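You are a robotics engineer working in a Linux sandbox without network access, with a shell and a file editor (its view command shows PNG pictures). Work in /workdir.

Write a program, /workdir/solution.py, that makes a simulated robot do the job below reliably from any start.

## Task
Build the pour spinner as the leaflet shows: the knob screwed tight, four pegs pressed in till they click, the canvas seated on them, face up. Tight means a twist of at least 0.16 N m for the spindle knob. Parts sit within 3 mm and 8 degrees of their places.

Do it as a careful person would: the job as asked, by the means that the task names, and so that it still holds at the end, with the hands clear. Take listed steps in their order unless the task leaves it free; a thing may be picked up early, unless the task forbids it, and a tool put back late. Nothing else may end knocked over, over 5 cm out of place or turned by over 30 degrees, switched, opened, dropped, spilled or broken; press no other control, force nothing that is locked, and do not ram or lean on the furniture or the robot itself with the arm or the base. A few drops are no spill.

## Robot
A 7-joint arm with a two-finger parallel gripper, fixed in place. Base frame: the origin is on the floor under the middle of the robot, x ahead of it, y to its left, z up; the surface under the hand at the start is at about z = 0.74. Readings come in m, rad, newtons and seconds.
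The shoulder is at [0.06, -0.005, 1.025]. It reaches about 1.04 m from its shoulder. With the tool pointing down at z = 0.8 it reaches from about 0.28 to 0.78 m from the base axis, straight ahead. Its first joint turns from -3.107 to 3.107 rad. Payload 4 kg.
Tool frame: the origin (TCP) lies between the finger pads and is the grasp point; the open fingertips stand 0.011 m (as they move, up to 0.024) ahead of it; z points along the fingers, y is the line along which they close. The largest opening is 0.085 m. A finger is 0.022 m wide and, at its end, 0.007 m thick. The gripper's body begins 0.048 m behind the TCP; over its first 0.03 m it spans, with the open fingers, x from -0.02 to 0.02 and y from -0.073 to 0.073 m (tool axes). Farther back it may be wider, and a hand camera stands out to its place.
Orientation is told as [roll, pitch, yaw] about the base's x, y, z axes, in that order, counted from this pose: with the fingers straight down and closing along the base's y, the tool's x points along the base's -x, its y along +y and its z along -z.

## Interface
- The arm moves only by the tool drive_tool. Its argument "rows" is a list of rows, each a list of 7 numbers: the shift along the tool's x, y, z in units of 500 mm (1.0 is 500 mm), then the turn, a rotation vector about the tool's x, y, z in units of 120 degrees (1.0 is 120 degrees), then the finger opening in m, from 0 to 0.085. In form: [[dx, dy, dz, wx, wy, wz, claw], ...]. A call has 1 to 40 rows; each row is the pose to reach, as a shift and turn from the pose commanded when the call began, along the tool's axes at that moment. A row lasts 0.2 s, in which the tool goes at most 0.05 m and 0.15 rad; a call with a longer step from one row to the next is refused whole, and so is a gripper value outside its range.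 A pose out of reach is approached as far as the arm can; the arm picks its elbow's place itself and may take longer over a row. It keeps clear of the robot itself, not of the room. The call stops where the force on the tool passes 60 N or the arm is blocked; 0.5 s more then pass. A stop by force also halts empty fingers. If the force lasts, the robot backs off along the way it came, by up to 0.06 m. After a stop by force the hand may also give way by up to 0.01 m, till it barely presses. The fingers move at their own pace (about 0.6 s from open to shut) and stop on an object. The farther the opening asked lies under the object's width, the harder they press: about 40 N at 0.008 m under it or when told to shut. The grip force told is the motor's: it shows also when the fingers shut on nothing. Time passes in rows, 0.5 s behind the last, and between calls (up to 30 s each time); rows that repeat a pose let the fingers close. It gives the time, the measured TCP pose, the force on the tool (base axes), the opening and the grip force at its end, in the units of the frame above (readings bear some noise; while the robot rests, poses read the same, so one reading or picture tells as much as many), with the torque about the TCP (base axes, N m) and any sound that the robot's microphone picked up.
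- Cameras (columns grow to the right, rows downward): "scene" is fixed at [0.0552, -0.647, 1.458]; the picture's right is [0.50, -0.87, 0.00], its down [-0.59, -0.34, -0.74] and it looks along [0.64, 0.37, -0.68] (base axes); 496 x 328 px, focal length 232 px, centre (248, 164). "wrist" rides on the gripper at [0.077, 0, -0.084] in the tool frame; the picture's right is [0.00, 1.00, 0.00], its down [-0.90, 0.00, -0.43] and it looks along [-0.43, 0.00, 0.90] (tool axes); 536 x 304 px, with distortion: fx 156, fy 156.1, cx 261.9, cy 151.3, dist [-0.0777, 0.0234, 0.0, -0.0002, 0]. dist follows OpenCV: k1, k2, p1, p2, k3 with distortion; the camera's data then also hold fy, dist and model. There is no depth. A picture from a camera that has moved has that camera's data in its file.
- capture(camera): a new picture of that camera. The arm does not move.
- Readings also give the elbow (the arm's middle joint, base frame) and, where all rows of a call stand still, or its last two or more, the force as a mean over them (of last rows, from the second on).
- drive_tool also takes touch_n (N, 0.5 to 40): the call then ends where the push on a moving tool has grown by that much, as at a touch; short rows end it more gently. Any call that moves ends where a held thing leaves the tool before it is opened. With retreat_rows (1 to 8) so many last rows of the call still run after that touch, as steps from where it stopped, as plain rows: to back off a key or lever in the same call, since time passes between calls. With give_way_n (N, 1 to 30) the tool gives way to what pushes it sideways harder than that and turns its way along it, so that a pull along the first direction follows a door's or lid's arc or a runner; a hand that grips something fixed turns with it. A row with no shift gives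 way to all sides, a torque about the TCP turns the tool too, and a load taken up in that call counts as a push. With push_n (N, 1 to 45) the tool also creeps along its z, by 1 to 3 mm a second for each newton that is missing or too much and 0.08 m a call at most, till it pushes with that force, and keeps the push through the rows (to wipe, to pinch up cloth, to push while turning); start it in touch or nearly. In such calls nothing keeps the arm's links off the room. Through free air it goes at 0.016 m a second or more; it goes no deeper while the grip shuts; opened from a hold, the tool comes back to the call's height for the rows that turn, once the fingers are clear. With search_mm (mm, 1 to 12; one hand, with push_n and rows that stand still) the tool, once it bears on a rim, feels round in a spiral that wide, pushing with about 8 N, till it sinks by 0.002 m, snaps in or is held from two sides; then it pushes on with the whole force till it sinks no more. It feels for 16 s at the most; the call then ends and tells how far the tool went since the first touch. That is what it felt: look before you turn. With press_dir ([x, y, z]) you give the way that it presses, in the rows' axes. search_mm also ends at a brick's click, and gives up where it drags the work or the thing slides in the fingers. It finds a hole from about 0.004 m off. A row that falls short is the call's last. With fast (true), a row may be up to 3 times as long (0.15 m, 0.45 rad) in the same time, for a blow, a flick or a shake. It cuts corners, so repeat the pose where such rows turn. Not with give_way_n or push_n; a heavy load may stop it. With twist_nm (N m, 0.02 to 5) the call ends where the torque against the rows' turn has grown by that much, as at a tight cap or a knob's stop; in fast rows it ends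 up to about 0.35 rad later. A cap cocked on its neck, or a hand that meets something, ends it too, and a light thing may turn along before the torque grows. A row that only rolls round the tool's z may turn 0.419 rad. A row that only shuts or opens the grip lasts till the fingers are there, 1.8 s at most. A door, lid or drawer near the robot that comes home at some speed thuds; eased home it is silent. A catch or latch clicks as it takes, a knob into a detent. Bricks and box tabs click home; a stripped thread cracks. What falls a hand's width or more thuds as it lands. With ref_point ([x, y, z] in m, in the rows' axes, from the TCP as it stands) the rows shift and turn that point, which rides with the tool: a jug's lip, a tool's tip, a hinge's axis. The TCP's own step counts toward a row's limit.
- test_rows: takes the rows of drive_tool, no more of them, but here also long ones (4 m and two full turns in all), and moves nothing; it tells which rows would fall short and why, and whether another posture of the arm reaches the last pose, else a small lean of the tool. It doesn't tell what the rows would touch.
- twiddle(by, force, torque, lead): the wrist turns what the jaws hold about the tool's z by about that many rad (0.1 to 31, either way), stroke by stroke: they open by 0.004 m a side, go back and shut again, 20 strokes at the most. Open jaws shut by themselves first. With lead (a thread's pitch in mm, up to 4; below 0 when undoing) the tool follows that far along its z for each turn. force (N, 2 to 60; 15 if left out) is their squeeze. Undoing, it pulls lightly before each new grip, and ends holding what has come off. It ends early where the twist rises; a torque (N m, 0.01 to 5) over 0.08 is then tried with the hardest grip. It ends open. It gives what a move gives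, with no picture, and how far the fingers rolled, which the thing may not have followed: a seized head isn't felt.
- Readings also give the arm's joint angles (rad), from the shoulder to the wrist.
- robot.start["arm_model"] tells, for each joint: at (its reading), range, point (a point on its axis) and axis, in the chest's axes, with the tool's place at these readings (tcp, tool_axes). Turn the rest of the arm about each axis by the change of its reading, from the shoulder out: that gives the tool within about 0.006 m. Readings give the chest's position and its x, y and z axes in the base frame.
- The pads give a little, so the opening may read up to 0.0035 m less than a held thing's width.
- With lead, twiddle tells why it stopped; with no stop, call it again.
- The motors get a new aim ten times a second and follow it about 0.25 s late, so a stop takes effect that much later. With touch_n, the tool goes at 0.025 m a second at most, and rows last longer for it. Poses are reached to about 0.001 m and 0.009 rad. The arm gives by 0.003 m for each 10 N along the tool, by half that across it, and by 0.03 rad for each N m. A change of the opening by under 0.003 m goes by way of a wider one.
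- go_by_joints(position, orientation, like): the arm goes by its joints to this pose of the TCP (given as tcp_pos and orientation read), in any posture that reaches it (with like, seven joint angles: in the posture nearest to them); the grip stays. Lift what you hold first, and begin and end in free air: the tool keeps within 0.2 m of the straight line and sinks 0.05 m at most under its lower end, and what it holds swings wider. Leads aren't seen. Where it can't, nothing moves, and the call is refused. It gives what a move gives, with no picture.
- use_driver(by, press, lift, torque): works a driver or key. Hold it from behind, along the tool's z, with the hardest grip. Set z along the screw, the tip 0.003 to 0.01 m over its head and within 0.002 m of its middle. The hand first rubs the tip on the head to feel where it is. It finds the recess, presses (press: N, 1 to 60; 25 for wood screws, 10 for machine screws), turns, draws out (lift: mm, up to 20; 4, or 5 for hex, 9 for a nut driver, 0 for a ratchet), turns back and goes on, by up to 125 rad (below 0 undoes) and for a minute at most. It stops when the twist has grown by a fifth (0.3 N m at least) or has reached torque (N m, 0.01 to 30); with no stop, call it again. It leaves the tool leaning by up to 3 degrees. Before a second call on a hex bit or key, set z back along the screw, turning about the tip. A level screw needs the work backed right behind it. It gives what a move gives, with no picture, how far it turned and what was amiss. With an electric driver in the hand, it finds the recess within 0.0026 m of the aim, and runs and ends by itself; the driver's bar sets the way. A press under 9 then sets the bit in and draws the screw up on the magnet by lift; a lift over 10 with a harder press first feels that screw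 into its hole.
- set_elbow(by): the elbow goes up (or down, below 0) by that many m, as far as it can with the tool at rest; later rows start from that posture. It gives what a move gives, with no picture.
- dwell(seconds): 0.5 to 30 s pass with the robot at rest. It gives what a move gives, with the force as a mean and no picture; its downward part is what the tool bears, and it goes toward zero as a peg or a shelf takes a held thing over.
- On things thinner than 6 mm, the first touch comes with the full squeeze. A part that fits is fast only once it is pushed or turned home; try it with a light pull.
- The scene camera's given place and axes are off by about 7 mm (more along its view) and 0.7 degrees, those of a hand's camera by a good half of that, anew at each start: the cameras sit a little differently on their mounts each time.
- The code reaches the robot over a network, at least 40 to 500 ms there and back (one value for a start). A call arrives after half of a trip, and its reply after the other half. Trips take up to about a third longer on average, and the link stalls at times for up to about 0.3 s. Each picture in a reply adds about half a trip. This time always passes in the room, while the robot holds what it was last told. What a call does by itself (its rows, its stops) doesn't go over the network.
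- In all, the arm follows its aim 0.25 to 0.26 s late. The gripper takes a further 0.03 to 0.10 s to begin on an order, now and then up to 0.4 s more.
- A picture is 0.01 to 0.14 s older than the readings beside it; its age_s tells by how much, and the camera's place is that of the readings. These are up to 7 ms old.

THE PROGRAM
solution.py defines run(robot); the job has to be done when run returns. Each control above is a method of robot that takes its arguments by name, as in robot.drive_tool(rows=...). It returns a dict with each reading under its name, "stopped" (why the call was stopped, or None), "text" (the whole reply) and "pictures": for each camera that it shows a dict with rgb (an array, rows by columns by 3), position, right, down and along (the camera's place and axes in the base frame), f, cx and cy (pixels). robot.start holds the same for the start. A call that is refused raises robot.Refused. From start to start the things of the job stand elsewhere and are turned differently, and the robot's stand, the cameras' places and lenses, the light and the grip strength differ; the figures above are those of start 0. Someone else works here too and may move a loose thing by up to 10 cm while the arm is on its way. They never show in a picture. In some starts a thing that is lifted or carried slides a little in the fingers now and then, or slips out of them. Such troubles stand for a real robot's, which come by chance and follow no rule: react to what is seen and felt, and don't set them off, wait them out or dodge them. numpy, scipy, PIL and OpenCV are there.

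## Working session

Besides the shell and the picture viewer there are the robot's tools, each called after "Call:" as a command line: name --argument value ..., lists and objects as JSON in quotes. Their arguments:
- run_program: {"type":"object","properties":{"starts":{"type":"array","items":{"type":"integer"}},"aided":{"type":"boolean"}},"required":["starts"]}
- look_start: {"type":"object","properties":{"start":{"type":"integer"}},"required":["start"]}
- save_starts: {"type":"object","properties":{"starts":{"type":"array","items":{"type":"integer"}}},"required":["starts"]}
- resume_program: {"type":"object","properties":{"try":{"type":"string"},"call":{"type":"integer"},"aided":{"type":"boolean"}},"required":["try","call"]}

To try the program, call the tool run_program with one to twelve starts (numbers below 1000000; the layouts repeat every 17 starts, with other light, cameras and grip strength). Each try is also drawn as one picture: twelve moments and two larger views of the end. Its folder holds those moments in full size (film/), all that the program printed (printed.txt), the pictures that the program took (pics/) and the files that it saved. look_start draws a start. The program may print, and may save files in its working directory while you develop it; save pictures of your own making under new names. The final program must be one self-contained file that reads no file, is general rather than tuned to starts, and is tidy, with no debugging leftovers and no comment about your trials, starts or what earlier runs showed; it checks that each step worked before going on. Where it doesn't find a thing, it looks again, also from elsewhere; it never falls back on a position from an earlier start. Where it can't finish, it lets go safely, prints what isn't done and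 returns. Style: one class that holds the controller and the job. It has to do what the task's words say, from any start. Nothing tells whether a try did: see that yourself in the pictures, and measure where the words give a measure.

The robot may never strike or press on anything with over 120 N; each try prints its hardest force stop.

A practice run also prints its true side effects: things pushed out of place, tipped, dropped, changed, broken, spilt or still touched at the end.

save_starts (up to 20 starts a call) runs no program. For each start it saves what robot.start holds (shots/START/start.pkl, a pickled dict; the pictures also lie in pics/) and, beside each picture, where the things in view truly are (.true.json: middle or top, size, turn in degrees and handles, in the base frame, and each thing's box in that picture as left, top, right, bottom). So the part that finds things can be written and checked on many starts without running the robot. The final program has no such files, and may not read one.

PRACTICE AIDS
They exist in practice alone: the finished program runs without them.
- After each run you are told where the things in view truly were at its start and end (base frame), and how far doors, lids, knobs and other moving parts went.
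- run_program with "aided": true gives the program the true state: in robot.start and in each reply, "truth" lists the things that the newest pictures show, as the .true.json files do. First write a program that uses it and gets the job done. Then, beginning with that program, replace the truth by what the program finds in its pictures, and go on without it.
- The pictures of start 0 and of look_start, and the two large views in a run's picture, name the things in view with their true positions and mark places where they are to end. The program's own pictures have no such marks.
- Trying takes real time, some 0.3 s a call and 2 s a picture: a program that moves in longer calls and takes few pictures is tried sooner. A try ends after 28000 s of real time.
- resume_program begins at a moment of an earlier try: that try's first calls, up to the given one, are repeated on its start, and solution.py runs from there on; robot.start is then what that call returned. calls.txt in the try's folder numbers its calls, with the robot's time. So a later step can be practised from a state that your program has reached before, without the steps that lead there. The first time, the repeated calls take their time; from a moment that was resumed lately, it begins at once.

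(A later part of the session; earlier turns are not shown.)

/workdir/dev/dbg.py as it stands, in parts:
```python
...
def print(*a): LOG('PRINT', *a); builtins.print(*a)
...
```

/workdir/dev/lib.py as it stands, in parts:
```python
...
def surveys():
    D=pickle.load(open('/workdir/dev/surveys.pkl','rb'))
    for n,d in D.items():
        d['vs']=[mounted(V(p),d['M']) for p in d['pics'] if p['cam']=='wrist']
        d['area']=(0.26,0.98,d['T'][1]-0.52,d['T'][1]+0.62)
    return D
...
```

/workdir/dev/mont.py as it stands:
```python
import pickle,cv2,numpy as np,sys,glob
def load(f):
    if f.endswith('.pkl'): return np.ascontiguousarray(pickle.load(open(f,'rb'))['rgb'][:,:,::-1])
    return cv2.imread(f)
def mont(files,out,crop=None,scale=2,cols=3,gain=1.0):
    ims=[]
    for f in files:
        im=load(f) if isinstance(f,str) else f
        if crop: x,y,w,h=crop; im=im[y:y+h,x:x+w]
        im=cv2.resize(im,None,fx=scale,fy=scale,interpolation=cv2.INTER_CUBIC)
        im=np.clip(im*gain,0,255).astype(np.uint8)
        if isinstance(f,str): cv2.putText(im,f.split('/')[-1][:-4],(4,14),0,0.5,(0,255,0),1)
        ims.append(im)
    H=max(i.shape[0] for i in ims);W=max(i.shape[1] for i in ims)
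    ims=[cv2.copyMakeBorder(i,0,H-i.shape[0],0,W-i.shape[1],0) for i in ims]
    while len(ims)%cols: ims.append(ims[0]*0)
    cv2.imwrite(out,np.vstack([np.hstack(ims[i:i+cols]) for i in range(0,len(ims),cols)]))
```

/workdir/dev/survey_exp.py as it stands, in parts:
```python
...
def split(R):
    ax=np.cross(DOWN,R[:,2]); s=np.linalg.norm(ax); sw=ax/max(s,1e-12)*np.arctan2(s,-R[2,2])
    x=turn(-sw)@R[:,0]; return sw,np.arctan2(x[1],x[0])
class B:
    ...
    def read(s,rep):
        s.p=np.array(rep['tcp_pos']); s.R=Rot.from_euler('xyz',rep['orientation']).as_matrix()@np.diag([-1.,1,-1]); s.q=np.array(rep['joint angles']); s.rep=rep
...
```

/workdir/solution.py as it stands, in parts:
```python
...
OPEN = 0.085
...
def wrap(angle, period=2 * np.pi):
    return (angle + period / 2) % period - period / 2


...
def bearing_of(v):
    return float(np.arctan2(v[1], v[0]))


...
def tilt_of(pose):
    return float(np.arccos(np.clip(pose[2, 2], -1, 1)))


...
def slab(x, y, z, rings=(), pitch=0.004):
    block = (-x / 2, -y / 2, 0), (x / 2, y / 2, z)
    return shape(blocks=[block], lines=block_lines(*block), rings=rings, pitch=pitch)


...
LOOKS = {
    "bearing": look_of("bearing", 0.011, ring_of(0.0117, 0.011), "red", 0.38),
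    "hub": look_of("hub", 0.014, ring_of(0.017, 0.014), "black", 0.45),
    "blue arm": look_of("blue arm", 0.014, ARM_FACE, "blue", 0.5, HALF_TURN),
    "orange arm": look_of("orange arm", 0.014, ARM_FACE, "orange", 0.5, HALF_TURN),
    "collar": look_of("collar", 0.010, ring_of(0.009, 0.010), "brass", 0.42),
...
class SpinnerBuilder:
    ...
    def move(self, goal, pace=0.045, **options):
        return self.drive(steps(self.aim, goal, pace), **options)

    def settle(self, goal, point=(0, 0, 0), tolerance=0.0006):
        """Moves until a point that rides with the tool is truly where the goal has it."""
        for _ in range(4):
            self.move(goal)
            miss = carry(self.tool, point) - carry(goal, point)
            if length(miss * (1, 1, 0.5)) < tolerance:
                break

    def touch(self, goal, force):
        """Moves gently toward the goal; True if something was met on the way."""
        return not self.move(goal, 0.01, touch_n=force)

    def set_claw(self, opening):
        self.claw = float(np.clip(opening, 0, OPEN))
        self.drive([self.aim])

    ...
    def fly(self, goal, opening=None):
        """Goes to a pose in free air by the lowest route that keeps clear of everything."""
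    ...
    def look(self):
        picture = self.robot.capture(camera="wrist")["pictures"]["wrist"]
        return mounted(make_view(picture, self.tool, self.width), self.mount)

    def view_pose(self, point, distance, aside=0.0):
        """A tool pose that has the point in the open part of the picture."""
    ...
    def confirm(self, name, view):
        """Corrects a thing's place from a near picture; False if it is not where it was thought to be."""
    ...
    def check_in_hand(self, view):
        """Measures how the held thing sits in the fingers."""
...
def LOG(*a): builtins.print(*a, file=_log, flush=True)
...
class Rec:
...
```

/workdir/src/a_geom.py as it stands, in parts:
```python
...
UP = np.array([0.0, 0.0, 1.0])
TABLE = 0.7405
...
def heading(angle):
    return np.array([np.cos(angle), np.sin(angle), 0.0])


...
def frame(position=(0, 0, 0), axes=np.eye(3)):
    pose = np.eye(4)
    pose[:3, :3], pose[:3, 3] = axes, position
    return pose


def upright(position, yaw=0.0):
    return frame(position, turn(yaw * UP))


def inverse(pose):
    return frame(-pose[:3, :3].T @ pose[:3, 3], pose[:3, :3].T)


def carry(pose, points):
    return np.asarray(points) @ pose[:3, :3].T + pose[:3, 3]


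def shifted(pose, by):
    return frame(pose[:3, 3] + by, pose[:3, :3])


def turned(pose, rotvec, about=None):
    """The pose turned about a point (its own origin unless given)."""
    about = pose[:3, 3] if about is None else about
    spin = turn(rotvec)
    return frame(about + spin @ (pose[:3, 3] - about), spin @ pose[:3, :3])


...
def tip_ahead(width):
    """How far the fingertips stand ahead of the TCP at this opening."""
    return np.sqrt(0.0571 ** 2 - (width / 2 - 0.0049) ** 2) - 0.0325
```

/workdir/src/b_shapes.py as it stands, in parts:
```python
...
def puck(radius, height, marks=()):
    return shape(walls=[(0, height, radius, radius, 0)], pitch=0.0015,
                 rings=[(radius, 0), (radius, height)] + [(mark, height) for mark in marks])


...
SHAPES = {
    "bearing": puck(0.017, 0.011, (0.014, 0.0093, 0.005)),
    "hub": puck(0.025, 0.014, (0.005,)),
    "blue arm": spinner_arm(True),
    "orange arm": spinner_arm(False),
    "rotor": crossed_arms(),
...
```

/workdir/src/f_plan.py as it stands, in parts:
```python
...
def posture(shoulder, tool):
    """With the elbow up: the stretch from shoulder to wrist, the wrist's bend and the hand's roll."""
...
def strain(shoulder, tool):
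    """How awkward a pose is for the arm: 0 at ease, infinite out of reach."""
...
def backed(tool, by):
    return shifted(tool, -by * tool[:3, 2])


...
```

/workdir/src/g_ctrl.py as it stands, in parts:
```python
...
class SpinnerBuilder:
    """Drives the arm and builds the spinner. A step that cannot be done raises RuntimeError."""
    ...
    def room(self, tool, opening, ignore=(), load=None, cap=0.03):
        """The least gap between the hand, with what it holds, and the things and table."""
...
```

View /workdir/start0/pics/000_scene.png

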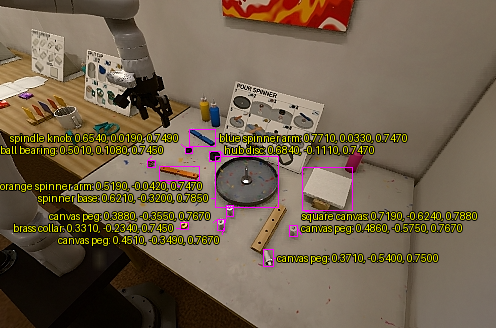

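```bash
cd /workdir && dev/L 111 all | sed -n '/== stack knob/,/== press_peg peg 3/p' | grep -v -e prior -e 'in hand' -e spindle -e rotor | cut -c1-330; grep -n twid runs/015_start111/log.txt
```

```text
== stack knob #146
  grip knob direct True cost 0.00 lean 0 open 0.050 posture [0.54 0.76 0.01] 
    #147 drive 9  [0.5942, -0.003, 0.8241] F [0.0, 0.7, 0.4] w 0.05 t 217.7  
  look v29 #148 
  confirm True sup 0.59/209 knob true [0.593, -0.003, 0.749] err [ 0.2 -0.7 -0.2] tilt 0.0/0 
    #149 drive 1  [0.5931, -0.0049, 0.7901] F [1.5, -0.1, 0.3] w 0.05 t 218.7  
    #150 drive 1  [0.5932, -0.0039, 0.79] F [0.5, -0.3, 0.7] w 0.05 t 219.5  
    #151 drive 3 {'touch_n': 4} [0.5937, -0.0028, 0.7648] F [0.2, 0.5, -0.3] w 0.05 t 221.1  
  touch False 
    #152 drive 1  [0.5932, -0.0038, 0.7664] F [-0.3, -0.6, 1.0] w 0.05 t 222.0  
    #153 drive 1  [0.5929, -0.0039, 0.7663] F [-0.9, -0.7, 0.3] w 0.0341 t 223.5  
    #154 drive 3  [0.593, -0.0031, 0.8066] F [0.1, 0.4, -0.2] w 0.0341 t 224.7  
    #155 drive 11  [0.6196, -0.271, 0.8727] F [0.0, -0.4, 1.3] w 0.0341 t 227.9  
  look v30 #156 
    #157 drive 1  [0.6197, -0.2703, 0.8605] F [-0.3, -0.2, -0.6] w 0.0341 t 229.0  
    #158 drive 1  [0.6207, -0.2694, 0.8602] F [0.5, 0.2, -0.5] w 0.0341 t 229.8  
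    #159 drive 1  [0.6199, -0.2705, 0.862] F [-0.4, 0.1, -0.2] w 0.0341 t 230.6  
    #160 drive 2 {'touch_n': 5} [0.6203, -0.2698, 0.8521] F [0.1, 0.1, 0.2] w 0.0341 t 232.0 stopped in row 2: the force on the tool changed by as much as was aske 
  touch True z 0.0854 
    #161 twidd 0 {'by': 25, 'force': 15, 'torque': 0.24, 'lead': 1.25} [0.6202, -0.2696, 0.8491] F [-0.6, 0.4, 0.1] w 0.0504 t 294.6  {'fingers rolled': 15.533, 'strokes': 6}
    #162 twidd 0 {'by': 25, 'force': 15, 'torque': 0.24, 'lead': 1.25} [0.6207, -0.2697, 0.8476] F [0.0, -0.1, -0.8] w 0.0496 t 353.9  {'fingers rolled': 12.741, 'strokes': 5}
    #163 twidd 0 {'by': 25, 'force': 15, 'torque': 0.24, 'lead': 1.25} [0.6211, -0.2701, 0.845] F [0.7, 0.3, 0.7] w 0.0505 t 416.9 the twist at the wrist rose to the torque asked for {'fingers rolled'
    #164 drive 1  [0.6211, -0.27, 0.845] F [0.5, 0.0, 0.1] w 0.0604 t 417.9  
    #165 drive 3  [0.6215, -0.2701, 0.8862] F [-0.5, 0.5, -0.3] w 0.0604 t 419.2  
    #166 drive 4  [0.5926, -0.2571, 0.904] F [-0.4, -1.0, -0.3] w 0.0852 t 420.9  
  look v31 #167 
  height 1.3 knob true [0.621, -0.27, 0.828] err [-0.3 -0.6  1.5] tilt 0.0/0 
== press_peg peg 1 #167
  grip peg 1 direct True cost 0.00 lean 0 open 0.040 posture [ 0.44  0.62 -0.06] 
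    #168 drive 6  [0.4477, -0.1928, 0.8584] F [1.0, 0.3, 0.2] w 0.0405 t 424.4  
  look v32 #169 
  confirm True sup 0.39/142 peg 1 true [0.448, -0.193, 0.767] err [ 0.1 -0.5  0.5] tilt 0.0/0 
    #170 drive 1  [0.4485, -0.1934, 0.824] F [0.6, 0.3, -0.4] w 0.0409 t 425.4  
    #171 drive 1  [0.4482, -0.1933, 0.824] F [-0.4, 0.6, 0.3] w 0.0402 t 426.2  
    #172 drive 3 {'touch_n': 4} [0.4488, -0.1927, 0.798] F [-0.3, 0.2, 0.8] w 0.0402 t 427.9  
  touch False 
    #173 drive 1  [0.4483, -0.1938, 0.7981] F [-0.2, 0.3, -0.9] w 0.0408 t 428.7  
    #174 drive 1  [0.4483, -0.1938, 0.7982] F [-0.4, -0.2, 0.3] w 0.0237 t 429.9  
    #175 drive 3  [0.4482, -0.1936, 0.8385] F [-0.4, 0.2, -0.3] w 0.0237 t 431.1  
    #176 drive 6  [0.5485, -0.2737, 0.8754] F [0.4, 0.1, -0.7] w 0.0237 t 433.2  
  look v33 #177 
    #178 drive 1  [0.5495, -0.2724, 0.8697] F [-0.2, 0.6, -0.3] w 0.0237 t 434.5  
    #179 drive 1  [0.5489, -0.2734, 0.8699] F [0.3, -0.8, -0.3] w 0.0237 t 435.3  
    #180 drive 3 {'touch_n': 2} [0.5485, -0.2733, 0.8637] F [0.2, 0.7, 0.4] w 0.0237 t 436.6 stopped in row 3: the force on the tool changed by as much as was aske 
  touch True z 0.0653 
    #181 drive 2  [0.5489, -0.2737, 0.8793] F [0.3, 0.4, -1.7] w 0.0237 t 437.8  
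  look v34 #182 
    #183 drive 1  [0.5486, -0.2736, 0.8698] F [-0.3, -0.2, -0.1] w 0.0237 t 439.1  
    #184 drive 1  [0.5492, -0.2725, 0.8711] F [-0.8, 0.3, 0.5] w 0.0237 t 439.9  
    #185 drive 1  [0.5492, -0.2726, 0.8709] F [0.2, -0.5, -0.4] w 0.0237 t 440.8  
    #186 drive 1  [0.5491, -0.2727, 0.8709] F [0.3, 0.1, 0.0] w 0.0237 t 441.6  
    #187 drive 3 {'touch_n': 2} [0.5486, -0.2725, 0.8635] F [0.5, 0.1, 0.7] w 0.0237 t 442.9 stopped in row 3: the force on the tool changed by as much as was aske 
  touch True z 0.0649 
    #188 drive 2  [0.5474, -0.2729, 0.879] F [0.6, 0.1, 0.3] w 0.0237 t 444.0  
  look v35 #189 
    #190 drive 1  [0.5498, -0.2732, 0.8701] F [0.2, 0.4, -0.4] w 0.0237 t 445.4  
    #191 drive 1  [0.5511, -0.2737, 0.871] F [0.2, -0.2, -0.5] w 0.0237 t 446.2  
    #192 drive 1  [0.551, -0.2736, 0.8709] F [-0.1, 0.2, -0.8] w 0.0237 t 447.1  
    #193 drive 1  [0.5502, -0.2736, 0.8702] F [0.9, 0.7, 0.0] w 0.0237 t 447.9  
    #194 drive 2 {'touch_n': 2} [0.5504, -0.2742, 0.8639] F [0.0, 0.2, 0.8] w 0.0237 t 449.1 stopped in row 2: the force on the tool changed by as much as was aske 
  touch True z 0.0653 
    #195 drive 2  [0.5484, -0.2727, 0.8797] F [-0.1, 0.2, -0.3] w 0.0237 t 450.3  
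  look v36 #196 
    #197 drive 1  [0.5473, -0.2725, 0.8718] F [-0.7, -0.7, 0.5] w 0.0237 t 451.8  
    #198 drive 1  [0.547, -0.2727, 0.8711] F [-0.3, -0.2, 0.0] w 0.0237 t 452.6  
    #199 drive 1  [0.5486, -0.2722, 0.8709] F [0.4, 0.2, 0.2] w 0.0237 t 453.5  
    #200 drive 1  [0.5486, -0.2722, 0.8709] F [-0.1, -0.5, 0.5] w 0.0237 t 454.3  
    #201 drive 2 {'touch_n': 2} [0.5486, -0.2725, 0.8639] F [0.5, -0.2, 0.3] w 0.0237 t 455.6 stopped in row 2: the force on the tool changed by as much as was aske 
  touch True z 0.0653 
    #202 drive 2  [0.5488, -0.2725, 0.8633] F [0.1, 0.2, 2.3] w 0.0237 t 456.7  
    #203 drive 2  [0.5487, -0.2726, 0.8628] F [-0.1, -0.3, 4.4] w 0.0237 t 457.7  
    #204 drive 2  [0.5488, -0.2726, 0.8605] F [0.3, -0.2, 4.7] w 0.0237 t 458.7  
    #205 drive 2  [0.5488, -0.2729, 0.8596] F [-0.5, -0.8, 6.7] w 0.0237 t 459.8  
    #206 drive 2  [0.5488, -0.2728, 0.8587] F [-1.7, -0.3, 7.2] w 0.0237 t 460.8  
    #207 drive 2  [0.5491, -0.2728, 0.8573] F [-2.2, 0.5, 9.4] w 0.0237 t 461.8  
    #208 drive 2  [0.5494, -0.273, 0.8543] F [-0.4, -0.2, 9.0] w 0.0237 t 462.9  {'heard': 'snap'}
    #209 drive 1  [0.5486, -0.2718, 0.8585] F [2.1, 1.2, 0.0] w 0.0237 t 463.7  
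    #210 drive 1  [0.5477, -0.2714, 0.8586] F [-0.4, 0.7, 0.3] w 0.0358 t 464.7  
    #211 drive 3  [0.5486, -0.2735, 0.908] F [-0.5, -0.1, -0.1] w 0.0358 t 465.9  
== press_peg peg 2 #211
  grip peg 2 direct True cost 0.00 lean 0 open 0.040 posture [ 0.65  1.13 -0.04] 
    #212 drive 10  [0.4078, -0.544, 0.8583] F [-0.5, -0.3, -0.1] w 0.0402 t 470.0  
  look v37 #213 
  confirm True sup 0.59/142 peg 2 true [0.408, -0.544, 0.767] err [-1.1  0.2  0.5] tilt 0.0/0 
    #214 drive 1  [0.4067, -0.5442, 0.8251] F [0.9, -0.8, 1.5] w 0.0402 t 471.1  
    #215 drive 1  [0.4066, -0.5431, 0.822] F [-1.0, 0.5, 0.3] w 0.0402 t 471.9  
    #216 drive 1  [0.4066, -0.5436, 0.8218] F [0.2, -0.4, 0.0] w 0.0402 t 472.7  
    #217 drive 1  [0.4066, -0.5437, 0.823] F [0.4, -0.3, -0.4] w 0.0402 t 473.5  
    #218 drive 3 {'touch_n': 4} [0.4065, -0.5436, 0.7986] F [0.7, 0.1, -0.4] w 0.0402 t 475.3  
  touch False 
    #219 drive 1  [0.4074, -0.5435, 0.7982] F [-0.8, 0.1, -0.2] w 0.0402 t 476.1  
    #220 drive 1  [0.4074, -0.5435, 0.7983] F [0.2, 0.8, 0.4] w 0.0233 t 477.3  
    #221 drive 3  [0.4069, -0.5446, 0.8374] F [0.1, -0.7, -0.3] w 0.0233 t 478.6  
    #222 drive 16  [0.6182, -0.1968, 0.8792] F [-1.4, -0.1, -0.2] w 0.0233 t 482.9  
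  look v38 #223 
    #224 drive 1  [0.6185, -0.1974, 0.8695] F [0.3, 0.2, -0.6] w 0.0233 t 484.2  
    #225 drive 1  [0.6195, -0.1977, 0.8693] F [-0.6, -0.7, 0.1] w 0.0233 t 485.0  
    #226 drive 2 {'touch_n': 2} [0.6194, -0.1977, 0.8624] F [0.3, -0.3, 0.0] w 0.0233 t 486.4 stopped in row 2: the force on the tool changed by as much as was aske 
  touch True z 0.0638 
    #227 drive 2  [0.6197, -0.1976, 0.8619] F [0.9, -0.5, 0.6] w 0.0233 t 487.4  
    #228 drive 2  [0.6201, -0.1975, 0.8611] F [0.6, 1.1, 2.6] w 0.0233 t 488.4  
    #229 drive 2  [0.6203, -0.1974, 0.8599] F [0.1, -0.6, 5.6] w 0.0233 t 489.4  
    #230 drive 2  [0.6203, -0.1976, 0.859] F [-0.6, 0.4, 6.4] w 0.0233 t 490.5  
    #231 drive 2  [0.6207, -0.1978, 0.8579] F [-0.1, 0.9, 7.9] w 0.0233 t 491.5  
    #232 drive 2  [0.6206, -0.1977, 0.8574] F [0.1, -0.8, 9.1] w 0.0233 t 492.6  
    #233 drive 2  [0.6202, -0.1978, 0.8567] F [-0.4, -0.1, 11.2] w 0.0233 t 493.6  
    #234 drive 2  [0.6209, -0.1978, 0.8538] F [0.0, 1.6, 10.6] w 0.0233 t 494.6  {'heard': 'snap'}
    #235 drive 1  [0.6183, -0.1984, 0.8564] F [-0.3, 0.6, -0.4] w 0.0233 t 495.4  
    #236 drive 1  [0.6183, -0.1983, 0.8562] F [0.4, 0.1, 0.7] w 0.0358 t 496.4  
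    #237 drive 3  [0.6197, -0.199, 0.9075] F [0.0, 0.2, -0.3] w 0.0358 t 497.7  
== press_peg peg 3 #237
257:    #161 twidd 0 {'by': 25, 'force': 15, 'torque': 0.24, 'lead': 1.25} [0.6202, -0.2696, 0.8491] F [-0.6, 0.4, 0.1] w 0.0504 t 294.6  {'fingers rolled': 15.533, 'strokes': 6}
258:    #162 twidd 0 {'by': 25, 'force': 15, 'torque': 0.24, 'lead': 1.25} [0.6207, -0.2697, 0.8476] F [0.0, -0.1, -0.8] w 0.0496 t 353.9  {'fingers rolled': 12.741, 'strokes': 5}
259:    #163 twidd 0 {'by': 25, 'force': 15, 'torque': 0.24, 'lead': 1.25} [0.6211, -0.2701, 0.845] F [0.7, 0.3, 0.7] w 0.0505 t 416.9 the twist at the wrist rose to the torque asked for {'fingers rolled': 9.547, 'strokes': 6}
```

View /workdir/runs/015_start111/film.png

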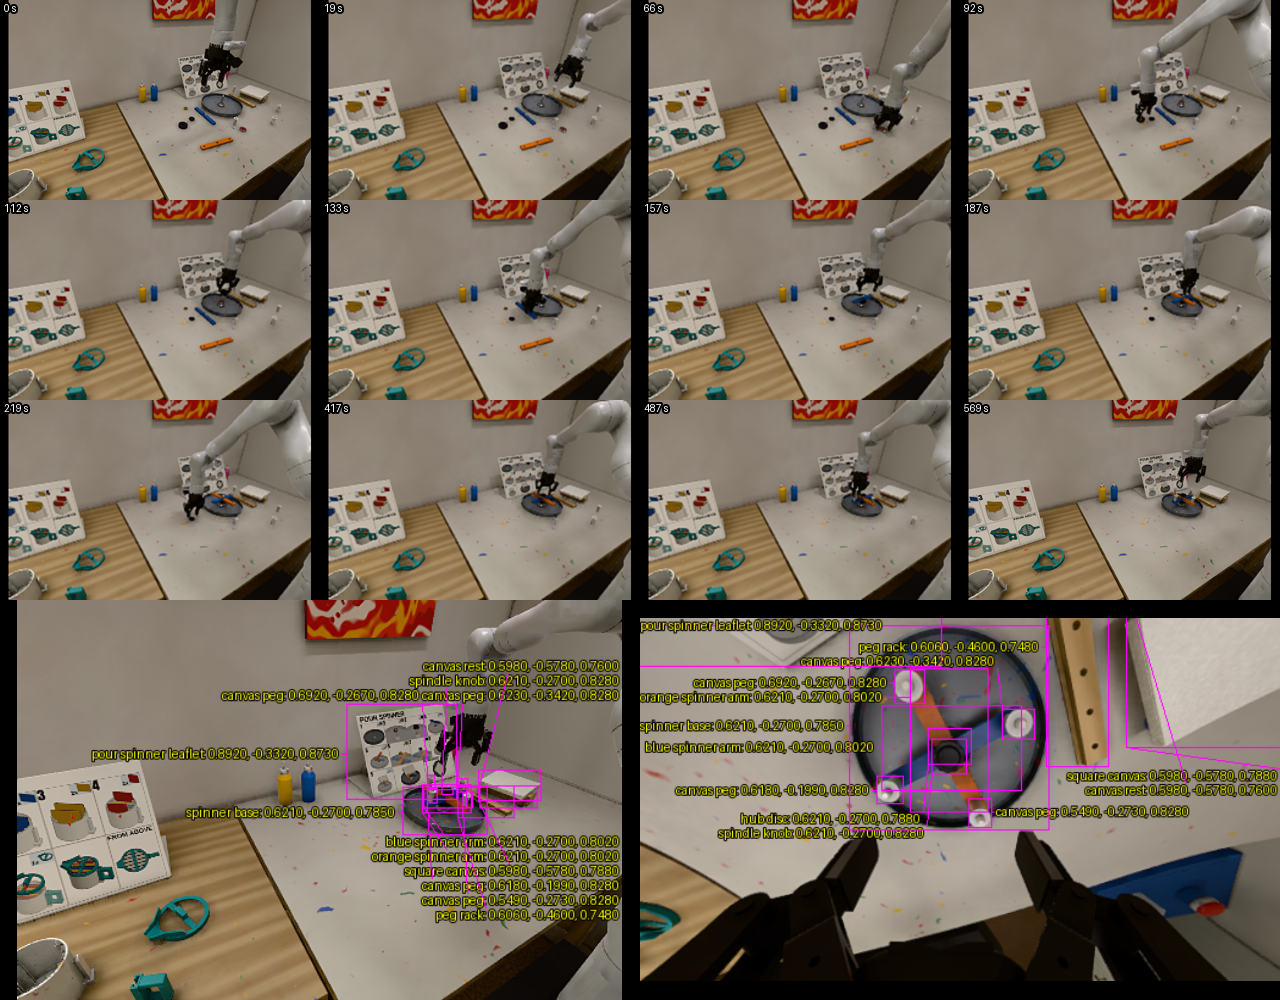

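```bash
cd /workdir && cat dev/lib.py && cat > /tmp/c1.py <<'E'
exec(open('/workdir/dev/lib.py').read())
S=surveys()
print(type(S), list(S)[:3] if isinstance(S,dict) else len(S))
s=S[102] if isinstance(S,dict) else S[0]
print(s.keys() if isinstance(s,dict) else vars(s).keys())
E
python /tmp/c1.py; ls shots | head -30
```

```text
import sys,pickle,json,glob,time,os
for f in sorted(glob.glob('/workdir/src/[a-y]_*.py')): exec(compile(open(f).read(),f,'exec'))
sys.path.insert(0,'/workdir/dev')
from mont import mont
np.set_printoptions(precision=4, suppress=True, linewidth=200)
def V(pic):
    if isinstance(pic,str): pic=pickle.load(open(pic,'rb'))
    v=make_view(pic,frame(pic['tcp'],pic['R']) if 'dist' in pic else None,pic.get('width') or 0.085); v.truth=pic.get('truth'); return v
def mount_of(x): x=np.array(x)*1e-3; return frame(x[:3],turn(x[3:6]))
M0=mount_of([-1.74,0.7,6.99,1.04,1.08,2.84])
def draw(v,things,scale=5,pad=12,gamma=0.7,size=None):
    U=[sight_lines(v,b,p)[1] for b,p in things]
    A=np.vstack(U+[project(v,things[0][1][:3,3][None])]); lo=np.floor(A.min(0)-pad).astype(int); hi=np.ceil(A.max(0)+pad).astype(int)
    if size: scale=size/max(hi-lo)
    M=np.array([[scale,0,-lo[0]*scale],[0,scale,-lo[1]*scale]],float)
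    im=cv2.warpAffine(v.rgb[:,:,::-1],M,tuple(((hi-lo)*scale).astype(int).tolist()),flags=cv2.INTER_CUBIC)
    im=(np.clip(im/255,0,1)**gamma*255).astype(np.uint8)
    for u in U:
        for q in np.round((u-lo)*scale).astype(int): cv2.rectangle(im,tuple(q.tolist()),tuple((q+(scale>3)).tolist()),(0,255,0),-1)
    return im
NAMES={'ball bearing':'bearing','hub disc':'hub','brass collar':'collar','blue spinner arm':'blue arm','orange spinner arm':'orange arm','spindle knob':'knob','canvas peg':'peg','square canvas':'canvas','peg rack':'rack','canvas rest':'rest','spinner base':'tray'}
def surveys():
    D=pickle.load(open('/workdir/dev/surveys.pkl','rb'))
    for n,d in D.items():
        d['vs']=[mounted(V(p),d['M']) for p in d['pics'] if p['cam']=='wrist']
        d['area']=(0.26,0.98,d['T'][1]-0.52,d['T'][1]+0.62)
    return D
def top(im): return np.ascontiguousarray(np.clip(im[::-1,::-1,::-1],0,255).astype(np.uint8))
0
1
10
11
12
13
14
15
16
2
3
4
5
6
7
8
9Traceback (most recent call last):
  File "/tmp/c1.py", line 1, in <module>
    exec(open('/workdir/dev/lib.py').read())
    ~~~~^^^^^^^^^^^^^^^^^^^^^^^^^^^^^^^^^^^^
  File "<string>", line 2, in <module>
  File "/workdir/src/h_job.py", line 1
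    def find_rotor(self, view):
IndentationError: unexpected indent
```

```bash
cd /workdir && python - <<'E'
s=open('dev/lib.py').read()
s=s.replace("for f in sorted(glob.glob('/workdir/src/[a-y]_*.py')): exec(compile(open(f).read(),f,'exec'))","exec(compile(''.join(open(f).read() for f in sorted(glob.glob('/workdir/src/[a-y]_*.py'))),'all.py','exec'))")
open('dev/lib.py','w').write(s)
E
cat > /tmp/c1.py <<'E'
exec(open('/workdir/dev/lib.py').read())
D=pickle.load(open('/workdir/dev/surveys.pkl','rb'))
print(D[102].keys())
for n,d in D.items():
    T={}
    for p in d['pics']:
        for t in p.get('truth') or []: T.setdefault(t['name'],t)
    c=T['square canvas']; C=upright(c['centre'],np.radians(c['yaw']+90)); I=inverse(C)
    r=T['peg rack']
    print(n-102,'canvas',c['centre'][:2],'u',c['yaw']+90,'tray',T['spinner base']['centre'][:2],'in canvas frame: tray',(carry(I,T['spinner base']['centre'])[:2]*1000).round(),'rack',(carry(I,r['centre'])[:2]*1000).round(),r['yaw']-c['yaw'], 'shoulder',(carry(I,[.06,0,0])[:2]*1000).round())
print(sorted({t['name'] for d in D.values() for p in d['pics'] for t in p.get('truth') or []}))
E
python /tmp/c1.py
```

```text
dict_keys(['pics', 'M', 'truth', 'T'])
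0 canvas [0.719, -0.624] u 1.0 tray [0.621, -0.32] in canvas frame: tray [-93. 306.] rack [-242.  130.] -2.0 shoulder [-648.  635.]
1 canvas [0.672, -0.743] u -7.0 tray [0.621, -0.37] in canvas frame: tray [-96. 364.] rack [-88. 174.] 7.0 shoulder [-698.  663.]
2 canvas [0.596, -0.685] u -13.0 tray [0.671, -0.32] in canvas frame: tray [ -9. 373.] rack [ 19. 184.] 13.0 shoulder [-676.  547.]
3 canvas [0.693, -0.736] u 2.0 tray [0.621, -0.37] in canvas frame: tray [-59. 368.] rack [-81. 179.] -2.0 shoulder [-607.  758.]
4 canvas [0.636, -0.603] u -4.0 tray [0.621, -0.32] in canvas frame: tray [-35. 281.] rack [-36.  91.] 4.0 shoulder [-617.  561.]
5 canvas [0.743, -0.432] u 14.0 tray [0.621, -0.07] in canvas frame: tray [-31. 381.] rack [-107.  163.] -10.0 shoulder [-558.  584.]
6 canvas [0.61, -0.654] u 1.0 tray [0.671, -0.32] in canvas frame: tray [ 67. 333.] rack [100. 105.] -24.0 shoulder [-539.  663.]
7 canvas [0.639, -0.495] u 16.0 tray [0.621, -0.17] in canvas frame: tray [ 72. 317.] rack [  5. 139.] -16.0 shoulder [-420.  635.]
8 canvas [0.636, -0.703] u 4.0 tray [0.621, -0.32] in canvas frame: tray [ 12. 383.] rack [-16. 195.] -4.0 shoulder [-526.  741.]
9 canvas [0.598, -0.578] u 11.0 tray [0.621, -0.27] in canvas frame: tray [ 81. 298.] rack [ 30. 114.] -11.0 shoulder [-418.  670.]
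10 canvas [0.564, -0.44] u 18.0 tray [0.621, -0.07] in canvas frame: tray [169. 334.] rack [ 96. 158.] -18.0 shoulder [-343.  574.]
11 canvas [0.601, -0.71] u -29.0 tray [0.621, -0.37] in canvas frame: tray [-147.  307.] rack [-68. 134.] 29.0 shoulder [-817.  359.]
12 canvas [0.781, -0.654] u -10.0 tray [0.671, -0.32] in canvas frame: tray [-166.  310.] rack [-152.   93.] 8.0 shoulder [-824.  519.]
13 canvas [0.685, -0.598] u 6.0 tray [0.621, -0.22] in canvas frame: tray [-24. 383.] rack [ -7. 150.] 28.0 shoulder [-559.  660.]
14 canvas [0.608, -0.698] u -26.0 tray [0.621, -0.32] in canvas frame: tray [-154.  345.] rack [-84. 178.] 28.0 shoulder [-799.  387.]
15 canvas [0.589, -0.654] u 18.0 tray [0.621, -0.27] in canvas frame: tray [149. 355.] rack [ 76. 179.] -18.0 shoulder [-301.  785.]
16 canvas [0.716, -0.541] u -17.0 tray [0.671, -0.22] in canvas frame: tray [-137.  294.] rack [-96. 108.] 17.0 shoulder [-786.  326.]
['ball bearing', 'blue spinner arm', 'blue squeeze bottle', 'brass collar', 'canvas peg', 'canvas rest', 'hub disc', 'orange spinner arm', 'peg rack', 'pink squeeze bottle', 'pour spinner leaflet', 'spindle knob', 'spinner base', 'spout ring', 'square canvas', 'yellow squeeze bottle']
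```

```bash
cd /workdir && cat > /tmp/c2.py <<'E'
exec(open('/workdir/dev/lib.py').read())
D=pickle.load(open('/workdir/dev/surveys.pkl','rb'))
X=np.array([1.,0,0])
def edge_grip(along,slant,depth,side=1):
    z=heading(-slant); x=side*heading(-slant-np.pi/2)
    axes=np.array([x,np.cross(z,x),z]).T
    return frame(np.array([along,0.075-depth,0.008])-tip_ahead(0.016)*z,axes)
for n,d in D.items():
    T={}
    for p in d['pics']:
        for t in p.get('truth') or []: T.setdefault(t['name'],t)
    b=SpinnerBuilder.__new__(SpinnerBuilder); b.clouds={}; b.shoulder=np.array([0.06,-0.005,1.025])
    def P(k,z): t=T[k]; return upright([*t['centre'][:2],z],np.radians(t['yaw']+90))
    C=P('square canvas',TABLE+.04)
    b.things={'tray':Record(body=SHAPES['tray'],pose=P('spinner base',TABLE)),'rotor':Record(body=puck(0.088,0.06),pose=P('spinner base',TABLE+.055)),
      'rack':Record(body=SHAPES['rack'],pose=P('peg rack',TABLE)),'rest':Record(body=SHAPES['rest'],pose=P('square canvas',TABLE))}
    out=[]
    for slant in (30,45,60,75):
      best=None
      for tau in (8,12,16,20,24,28):
        for beta in (25,35,45):
          for along in (0.0,):
            sl=np.radians(slant); depth=0.02
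            G=edge_grip(along+depth/np.tan(sl)*0.6,sl,depth)
            Dd=depth+0.011*np.cos(sl); w=(0.016+Dd*np.sin(np.radians(beta)))/np.cos(np.radians(beta))+0.009
            Gi=shifted(G,((w-0.016)/2-0.004)*UP+(tip_ahead(.016)-tip_ahead(w))*G[:3,2])
            I=C@turned(Gi,np.radians(beta)*X,np.array([0,.075,0])); F=C@turned(G,np.radians(tau)*X,np.array([0,-.03,0]))
            g=min(b.room(I,w),b.room(backed(I,.05),w),b.room(F,w)); s=max(strain(b.shoulder,I),strain(b.shoulder,F),strain(b.shoulder,backed(I,.05)))
            if g>0.004 and best is None: best=f'{slant}: t{tau} b{beta} g{g*1000:.0f} s{s:.1f} {np.round(posture(b.shoulder,F),2)}'
      out.append(best or f'{slant}: -')
    print(n-102,' | '.join(out))
E
python /tmp/c2.py
```

```text
0 30: - | 45: t28 b35 g10 s0.3 [ 0.58  0.61 -1.94] | 60: t28 b45 g19 s0.9 [ 0.59  0.53 -1.31] | 75: t24 b35 g7 s1.1 [0.64 0.74 2.39]
1 30: - | 45: t16 b35 g12 s0.3 [ 0.63  0.7  -1.69] | 60: t24 b35 g17 s0.6 [ 0.65  0.51 -1.08] | 75: t20 b35 g8 sinf [0.69 0.77 2.62]
2 30: - | 45: t16 b35 g9 s0.2 [ 0.54  0.97 -1.66] | 60: t16 b35 g9 s0.1 [ 0.57  0.92 -1.32] | 75: t20 b35 g8 s0.9 [0.63 0.92 2.3 ]
3 30: - | 45: t12 b35 g4 s0.9 [ 0.63  0.77 -1.82] | 60: t20 b35 g11 s0.5 [ 0.63  0.54 -1.41] | 75: t20 b35 g8 sinf [0.67 0.64 2.4 ]
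4 30: - | 45: - | 60: - | 75: -
5 30: - | 45: t16 b35 g5 s0.3 [ 0.48  1.17 -1.76] | 60: t16 b35 g9 s0.2 [ 0.49  1.08 -1.57] | 75: t20 b35 g8 s0.3 [0.54 0.94 1.93]
6 30: - | 45: t12 b25 g7 s0.2 [ 0.52  1.13 -1.75] | 60: t12 b25 g12 s0.2 [ 0.52  1.08 -1.56] | 75: t12 b25 g6 s0.1 [ 0.56  1.04 -1.27]
7 30: - | 45: t16 b35 g6 s0.3 [ 0.43  1.32 -1.79] | 60: t16 b35 g9 s0.2 [ 0.42  1.27 -1.7 ] | 75: t16 b35 g8 s0.1 [ 0.45  1.16 -1.53]
8 30: - | 45: t12 b25 g7 s0.3 [ 0.57  0.98 -1.83] | 60: t12 b25 g6 s0.2 [ 0.57  0.94 -1.56] | 75: t20 b25 g6 s0.1 [ 0.6   0.72 -1.13]
9 30: - | 45: t20 b45 g8 s0.9 [ 0.46  1.14 -1.9 ] | 60: t16 b35 g7 s0.2 [ 0.45  1.19 -1.7 ] | 75: t12 b35 g5 s0.1 [ 0.47  1.21 -1.52]
10 30: - | 45: t12 b25 g7 s0.4 [ 0.35  1.69 -1.61] | 60: t12 b25 g12 s0.7 [ 0.34  1.7  -1.72] | 75: t12 b25 g9 s0.4 [ 0.36  1.52 -1.74]
11 30: - | 45: t28 b45 g13 s0.2 [ 0.61  0.68 -1.35] | 60: t28 b45 g19 s1.0 [0.66 0.8  2.4 ] | 75: t24 b35 g15 sinf [0.74 1.25 3.06]
12 30: - | 45: t28 b45 g14 s0.9 [ 0.66  0.42 -1.31] | 60: t28 b35 g11 sinf [0.7  0.61 2.69] | 75: t20 b35 g11 sinf [0.76 1.06 3.09]
13 30: - | 45: t20 b45 g10 s0.9 [ 0.53  0.93 -1.87] | 60: t16 b35 g10 s0.2 [ 0.53  0.95 -1.55] | 75: t20 b35 g8 s0.4 [ 0.57  0.83 -1.14]
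14 30: - | 45: t24 b35 g9 s0.2 [ 0.59  0.75 -1.41] | 60: t24 b35 g20 s0.5 [0.65 0.83 2.27] | 75: t20 b35 g8 sinf [0.72 1.16 2.78]
15 30: - | 45: t12 b25 g7 s0.3 [ 0.53  1.16 -1.94] | 60: t12 b25 g12 s0.2 [ 0.49  1.16 -1.73] | 75: t12 b25 g10 s0.2 [ 0.49  1.13 -1.57]
16 30: - | 45: t28 b45 g5 s0.2 [ 0.57  0.77 -1.45] | 60: t28 b45 g12 s0.6 [0.63 0.84 2.24] | 75: t24 b35 g4 sinf [0.7  1.18 2.7 ]
```

```bash
cd /workdir && python - <<'E'
s=open('/tmp/c2.py').read()
s=s.replace("for slant in (30,45,60,75):","for slant,side in ((30,1),(30,-1),(45,1),(45,-1),(60,1)):")
s=s.replace("G=edge_grip(along+depth/np.tan(sl)*0.6,sl,depth)","depth=0.0135; G=edge_grip(-0.075+depth,sl,depth,side)")
s=s.replace("(25,35,45)","(20,25,30,35,45)")
s=s.replace(" {np.round(posture(b.shoulder,F),2)}","")
open('/tmp/c3.py','w').write(s)
E
python /tmp/c3.py
```

```text
0 30: - | 30: t20 b45 g7 s0.1 | 45: t16 b35 g5 s0.3 | 45: t24 b35 g8 s0.1 | 60: t24 b35 g8 s0.2
1 30: - | 30: t12 b35 g5 s0.1 | 45: t16 b30 g4 s0.2 | 45: t16 b30 g4 s0.1 | 60: t16 b30 g9 s0.1
2 30: t12 b30 g4 s0.3 | 30: t12 b30 g5 s0.1 | 45: t12 b25 g9 s0.2 | 45: t12 b25 g9 s0.1 | 60: t12 b20 g7 s0.2
3 30: t12 b30 g4 s1.0 | 30: t12 b30 g5 s0.1 | 45: t16 b30 g9 s0.4 | 45: t16 b30 g9 s0.1 | 60: t16 b30 g9 s0.2
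4 30: - | 30: - | 45: t16 b45 g4 s0.5 | 45: t24 b45 g4 s0.1 | 60: t20 b35 g7 s0.2
5 30: t12 b30 g4 s0.3 | 30: t12 b30 g5 s0.1 | 45: t16 b30 g4 s0.2 | 45: t16 b30 g4 s0.1 | 60: t16 b30 g9 s0.2
6 30: t12 b30 g4 s0.4 | 30: t12 b30 g5 s0.1 | 45: t12 b25 g9 s0.2 | 45: t12 b25 g9 s0.1 | 60: t12 b20 g7 s0.2
7 30: t12 b30 g4 s0.3 | 30: t12 b30 g5 s0.3 | 45: t12 b25 g9 s0.2 | 45: t12 b25 g9 s0.1 | 60: t12 b20 g5 s0.2
8 30: t12 b30 g4 s0.8 | 30: t12 b30 g5 s0.1 | 45: t12 b25 g9 s0.3 | 45: t12 b25 g9 s0.1 | 60: t12 b25 g6 s0.2
9 30: t12 b30 g4 s0.4 | 30: t12 b30 g5 s0.3 | 45: t12 b25 g9 s0.2 | 45: t12 b25 g9 s0.1 | 60: t12 b20 g6 s0.2
10 30: t12 b30 g4 s0.1 | 30: t12 b30 g5 s0.2 | 45: t12 b25 g9 s0.6 | 45: t12 b25 g9 s0.6 | 60: t12 b20 g7 sinf
11 30: - | 30: - | 45: t20 b45 g5 s0.2 | 45: t20 b45 g5 s0.2 | 60: t24 b45 g5 s0.3
12 30: - | 30: - | 45: t28 b45 g7 s0.4 | 45: t28 b45 g7 s0.2 | 60: t24 b45 g5 s1.0
13 30: t12 b30 g4 s0.4 | 30: t12 b30 g5 s0.1 | 45: t12 b30 g4 s0.3 | 45: t12 b30 g4 s0.1 | 60: t12 b30 g5 s0.2
14 30: - | 30: t20 b45 g7 s0.1 | 45: t16 b35 g5 s0.2 | 45: t16 b35 g5 s0.2 | 60: t24 b35 g12 s0.2
15 30: t12 b30 g4 s0.1 | 30: t12 b30 g5 s1.1 | 45: t12 b25 g9 s0.3 | 45: t12 b25 g9 s0.1 | 60: t12 b20 g7 s0.2
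16 30: - | 30: - | 45: t24 b45 g6 s0.2 | 45: t24 b45 g6 s0.1 | 60: -
```

```bash
cd /workdir && cat > dev/res <<'E'
#!/usr/bin/env python
"""res RUN V [code-file] : builds solution.py that goes on from the state at that look"""
import sys,pickle,subprocess,numpy as np,glob
run,v=sys.argv[1],int(sys.argv[2])
d=pickle.load(open(glob.glob(f'/workdir/runs/{run}*/v{v:03d}.pkl')[0],'rb'))
L=lambda a: np.round(a,6).tolist()
st=dict(things={k:L(p) for k,p in d['things'].items()},held=d['held'] and (d['held'][0],L(d['held'][1])),grey=L(d['grey']),mount=L(d['mount']),done=d['done'],width=d['width'],tool=L(d['tool']))
code=open(sys.argv[3]).read() if len(sys.argv)>3 else 'def go(b): b.assemble()\n'
open('/tmp/tail.py','w').write(f'''
ST={st!r}
def thing_of(k,p):
    p=np.array(p); u,_,vt=np.linalg.svd(p[:3,:3]); p[:3,:3]=u@vt
    kind=k.split()[0] if k.startswith(('peg','bottle')) else k
    t=Record(body=slab(0.33,0.44,0.15) if k=='leaflet' else SHAPES[kind],pose=p,floor=TABLE+0.04*(k=='canvas'))
    if kind in LOOKS: t.look=LOOKS['lying peg' if kind=='peg' and tilt_of(p)>1 else kind]
    return t
{code}
def run(robot):
    r=Rec(robot); r.start=dict(robot.start); r.start.setdefault('arm_model',dict(point=[[0.06,-0.005,0],[0,0,0]]))
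    b=SpinnerBuilder(r); b.shoulder=np.array([0.06,-0.005,1.025])
    b.things={{k:thing_of(k,p) for k,p in ST['things'].items()}}; b.mount=np.array(ST['mount']); b.grey=np.array(ST['grey']); b.done=list(ST['done']); b.claw=ST['width']
    if ST['held']: b.held=Record(name=ST['held'][0],thing=thing_of(ST['held'][0],np.eye(4)),pose=np.array(ST['held'][1]),width=ST['width']); b.claw=0.0
    try: go(b)
    except Exception: LOG(traceback.format_exc()); raise
    LOG('END',b.done)
''')
subprocess.run(['/workdir/dev/mk','/tmp/tail.py']); print('call',d['call'])
E
chmod +x dev/res
cat > /tmp/e1.py <<'E'
X=np.array([1.,0,0])
def edge_grip(along,slant,depth,side=1):
    z=heading(-slant); x=side*heading(-slant-np.pi/2)
    axes=np.array([x,np.cross(z,x),z]).T
    return frame(np.array([along,0.075-depth,0.008])-tip_ahead(0.016)*z,axes)
def tell(b,what):
    v=b.look(); b.robot.capture(camera='scene')
    LOG(what,[ (t['centre'],t['yaw'],t['tilt']) for t in b.robot.truth if 'square' in t['name']], 'w',b.width, 'F',b.reply['ft_force'],b.reply['moment'])
    return v
def go(b):
    c=b.things['canvas']; c.pose=upright(c.pose[:3,3],wrap(bearing_of(c.pose[:3,0]),np.pi/2))
    b.things['rest']=Record(body=SHAPES['rest'],pose=shifted(c.pose,-0.04*UP))
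    b.fly(b.view_pose(carry(c.pose,(-0.03,0.03,0.016)),0.11),OPEN)
    b.confirm('canvas',b.look())
    C=c.pose; sl=np.radians(45); depth=0.0135; beta,tau=np.radians([27,14])
    G=edge_grip(-0.075+depth,sl,depth,1)
    Dd=depth+0.011*np.cos(sl); w=(0.016+Dd*np.sin(beta))/np.cos(beta)+0.009
    Gi=shifted(G,((w-0.016)/2-0.004)*UP+(tip_ahead(.016)-tip_ahead(w))*G[:3,2])
    I=C@turned(Gi,beta*X,np.array([0,.075,0])); F=C@turned(G,tau*X,np.array([0,-.03,0]))
    b.fly(backed(I,0.05),w); v=tell(b,'pre'); b.confirm('canvas',v)
    b.touch(I,4); b.settle(I); tell(b,'in')
    b.move(F,0.01); b.settle(F); tell(b,'raised'); LOG('expected',carry(F@inverse(G),(0,0,0.008)))
    b.set_claw(0); tell(b,'shut')
    b.held=Record(name='canvas',thing=b.things.pop('canvas'),pose=inverse(G),width=b.width)
    b.move(shifted(b.aim,0.05*UP),0.02); tell(b,'up'); LOG('expected',carry(b.tool@inverse(G),(0,0,0.008)))
    b.move(shifted(C,0.12*UP)@G,0.02); v=tell(b,'level'); LOG('expected',carry(b.tool@inverse(G),(0,0,0.008)), np.degrees(bearing_of((b.tool@inverse(G))[:3,0])))
    b.check_in_hand(v)
E
dev/res 015 45 /tmp/e1.py; tail -3 runs/015_start111/calls.txt
```

```text
1489 solution.py
call 302
300 566.9 s drive_tool
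301 569.2 s drive_tool
302 569.3 s capture
```

Call:
resume_program --try "015_start111" --call 302 --aided true

```text
start 111: the program ran to its end; ended at 414 s after 24 calls; force stops 0; side effects: spin canvas is still touched; picture: runs/016_start111/film.png
truly, at the start (base frame, m): ball bearing middle [0.394, -0.194, 0.745], turned -40.0 degrees; hub disc middle [0.571, 0.075, 0.747], turned -136.0 degrees; brass collar middle [0.704, -0.04, 0.745], turned 85.0 degrees; blue spinner arm middle [0.587, -0.095, 0.747], turned -3.0 degrees; orange spinner arm middle [0.385, 0.007, 0.747], turned 81.0 degrees; square canvas middle [0.598, -0.578, 0.788], turned -79.0 degrees; canvas peg middle [0.408, -0.544, 0.767], turned -18.0 degrees; canvas peg middle [0.448, -0.193, 0.767], turned 86.0 degrees; canvas peg middle [0.353, -0.39, 0.767], turned 64.0 degrees; canvas peg middle [0.729, -0.528, 0.767], turned -147.0 degrees; spindle knob middle [0.593, -0.003, 0.749], turned 165.0 degrees
truly, at the end (base frame, m): hub disc middle [0.571, 0.075, 0.747], turned -136.0 degrees; blue spinner arm middle [0.587, -0.095, 0.747], turned -3.0 degrees; orange spinner arm middle [0.621, -0.27, 0.788], turned -14.0 degrees; square canvas middle [0.601, -0.58, 0.909], turned -78.0 degrees; canvas peg middle [0.408, -0.544, 0.767], turned -18.0 degrees; canvas peg middle [0.448, -0.193, 0.767], turned 86.0 degrees; canvas peg middle [0.353, -0.39, 0.767], turned 64.0 degrees; canvas peg middle [0.729, -0.528, 0.767], turned -147.0 degrees; spindle knob middle [0.67, 0.031, 0.749], turned 176.0 degrees; canvas rest middle [0.599, -0.578, 0.76], turned -79.0 degrees; peg rack middle [0.606, -0.46, 0.748], turned -90.0 degrees; spinner base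 middle [0.621, -0.27, 0.785], turned -90.0 degrees; pour spinner leaflet middle [0.892, -0.332, 0.873], turned -91.0 degrees; pink squeeze bottle middle [0.916, -0.63, 0.819], turned -90.0 degrees
```

```bash
cd /workdir && dev/L 111 all; ls runs/016_start111/pics
```

```text
    #1 drive 6  [0.533, -0.5173, 0.9005] F [0.2, -1.0, -0.5] w 0.0853 t 396.1  {'stops so far': 1}
  look v1 #2 
  confirm True sup 0.89/252 canvas true [0.599, -0.578, 0.788] err [-1.   0.1 -0. ] tilt 0.0/0 yawerr 0.1 
    #3 drive 18  [0.4686, -0.5007, 0.8126] F [0.1, -0.6, -1.1] w 0.0383 t 401.2  {'stops so far': 1}
  look v2 #4 
pre [([0.599, -0.578, 0.788], -79.0, 0)] w 0.0383 F [0.1, -0.6, -1.1] [-0.01, -0.01, -0.01]
  confirm True sup 0.70/339 canvas true [0.599, -0.578, 0.788] err [-0.8  0.8 -0. ] tilt 0.0/0 yawerr -0.4 
    #6 drive 5 {'touch_n': 4} [0.5082, -0.5244, 0.7951] F [0.3, 0.3, 0.3] w 0.0383 t 404.2  {'stops so far': 1}
  touch False 
    #7 drive 1  [0.5081, -0.5241, 0.7955] F [-0.3, 1.2, 0.3] w 0.0383 t 405.0  {'stops so far': 1}
  look v4 #8 
in [([0.599, -0.578, 0.788], -79.0, 0)] w 0.0383 F [-0.3, 1.2, 0.3] [-0.01, -0.02, -0.02]
    #10 drive 2  [0.506, -0.5216, 0.8156] F [-0.3, 0.5, -0.4] w 0.0383 t 406.4  {'stops so far': 1}
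    #11 drive 1  [0.5061, -0.5196, 0.8144] F [0.7, 0.8, 1.3] w 0.0383 t 407.2  {'stops so far': 1}
    #12 drive 1  [0.5059, -0.5199, 0.8141] F [0.3, -0.3, -0.8] w 0.0383 t 408.1  {'stops so far': 1}
    #13 drive 1  [0.5062, -0.5205, 0.8138] F [-0.3, 0.3, -0.9] w 0.0383 t 408.9  {'stops so far': 1}
  look v6 #14 
raised [([0.599, -0.58, 0.792], -79.0, 8)] w 0.0383 F [-0.3, 0.3, -0.9] [-0.02, -0.05, -0.03]
expected [ 0.5985 -0.5807  0.7955]
    #16 drive 1  [0.506, -0.5207, 0.8138] F [-0.2, -0.6, 0.1] w 0.0111 t 410.2  {'stops so far': 1}
  look v8 #17 
shut [([0.601, -0.583, 0.794], -79.0, 14)] w 0.0111 F [-0.2, -0.6, 0.1] [0.06, 0.08, -0.06]
    #19 drive 3  [0.5061, -0.5213, 0.8642] F [0.2, 0.1, 0.2] w 0.0111 t 411.9  {'stops so far': 1}
  look v10 #20 
up [([0.601, -0.584, 0.845], -79.0, 14)] w 0.0111 F [0.2, 0.1, 0.2] [0.02, 0.09, 0.02]
expected [ 0.5982 -0.5811  0.8448]
    #22 drive 3  [0.5047, -0.516, 0.9088] F [0.5, -0.4, -0.1] w 0.0111 t 413.4  {'stops so far': 1}
  look v12 #23 
level [([0.601, -0.58, 0.909], -78.0, 0)] w 0.0111 F [0.5, -0.4, -0.1] [0.09, 0.08, 0.0]
expected [ 0.5975 -0.5777  0.9088] 11.379047635069972
  prior         [  0.    8.  111.5] canvas true [0.601, -0.58, 0.909] err [-3.5  2.3 -0.7] tilt 0.0/0 yawerr -0.6
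  in hand sup 0.17/155 [  0.    8.  111.5] canvas true [0.601, -0.58, 0.909] err [-3.5  2.3 -0.7] tilt 0.0/0 yawerr -0.6 
END ['bearing', 'hub', 'blue arm', 'orange arm', 'collar', 'knob', 'peg 1', 'peg 2', 'peg 3', 'peg 4']
339_wrist.json
339_wrist.png
341_wrist.json
341_wrist.png
343_wrist.json
343_wrist.png
344_scene.json
344_scene.png
347_wrist.json
347_wrist.png
348_scene.json
348_scene.png
353_wrist.json
353_wrist.png
354_scene.json
354_scene.png
356_wrist.json
356_wrist.png
357_scene.json
357_scene.png
359_wrist.json
359_wrist.png
360_scene.json
360_scene.png
362_wrist.json
362_wrist.png
363_scene.json
363_scene.png
```

```bash
cd /workdir && cat dev/mont.py && cat > /tmp/v1.py <<'E'
exec(open('/workdir/dev/lib.py').read())
P='/workdir/runs/016_start111/pics/'
ims=[cv2.resize(cv2.imread(P+f'{n}_wrist.png'),None,fx=1.2,fy=1.2) for n in (341,343,347,362)]
sc=[cv2.resize(cv2.imread(P+f'{n}_scene.png')[100:240,200:420],(643,365),interpolation=cv2.INTER_CUBIC) for n in (357,363)]
ims+=sc
cv2.imwrite('/workdir/v/a.png',np.vstack([np.hstack(ims[i:i+2]) for i in (0,2,4)]))
E
python /tmp/v1.py
```

```text
import pickle,cv2,numpy as np,sys,glob
def load(f):
    if f.endswith('.pkl'): return np.ascontiguousarray(pickle.load(open(f,'rb'))['rgb'][:,:,::-1])
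    return cv2.imread(f)
def mont(files,out,crop=None,scale=2,cols=3,gain=1.0):
    ims=[]
    for f in files:
        im=load(f) if isinstance(f,str) else f
        if crop: x,y,w,h=crop; im=im[y:y+h,x:x+w]
        im=cv2.resize(im,None,fx=scale,fy=scale,interpolation=cv2.INTER_CUBIC)
        im=np.clip(im*gain,0,255).astype(np.uint8)
        if isinstance(f,str): cv2.putText(im,f.split('/')[-1][:-4],(4,14),0,0.5,(0,255,0),1)
        ims.append(im)
    H=max(i.shape[0] for i in ims);W=max(i.shape[1] for i in ims)
    ims=[cv2.copyMakeBorder(i,0,H-i.shape[0],0,W-i.shape[1],0) for i in ims]
    while len(ims)%cols: ims.append(ims[0]*0)
    cv2.imwrite(out,np.vstack([np.hstack(ims[i:i+cols]) for i in range(0,len(ims),cols)]))
```

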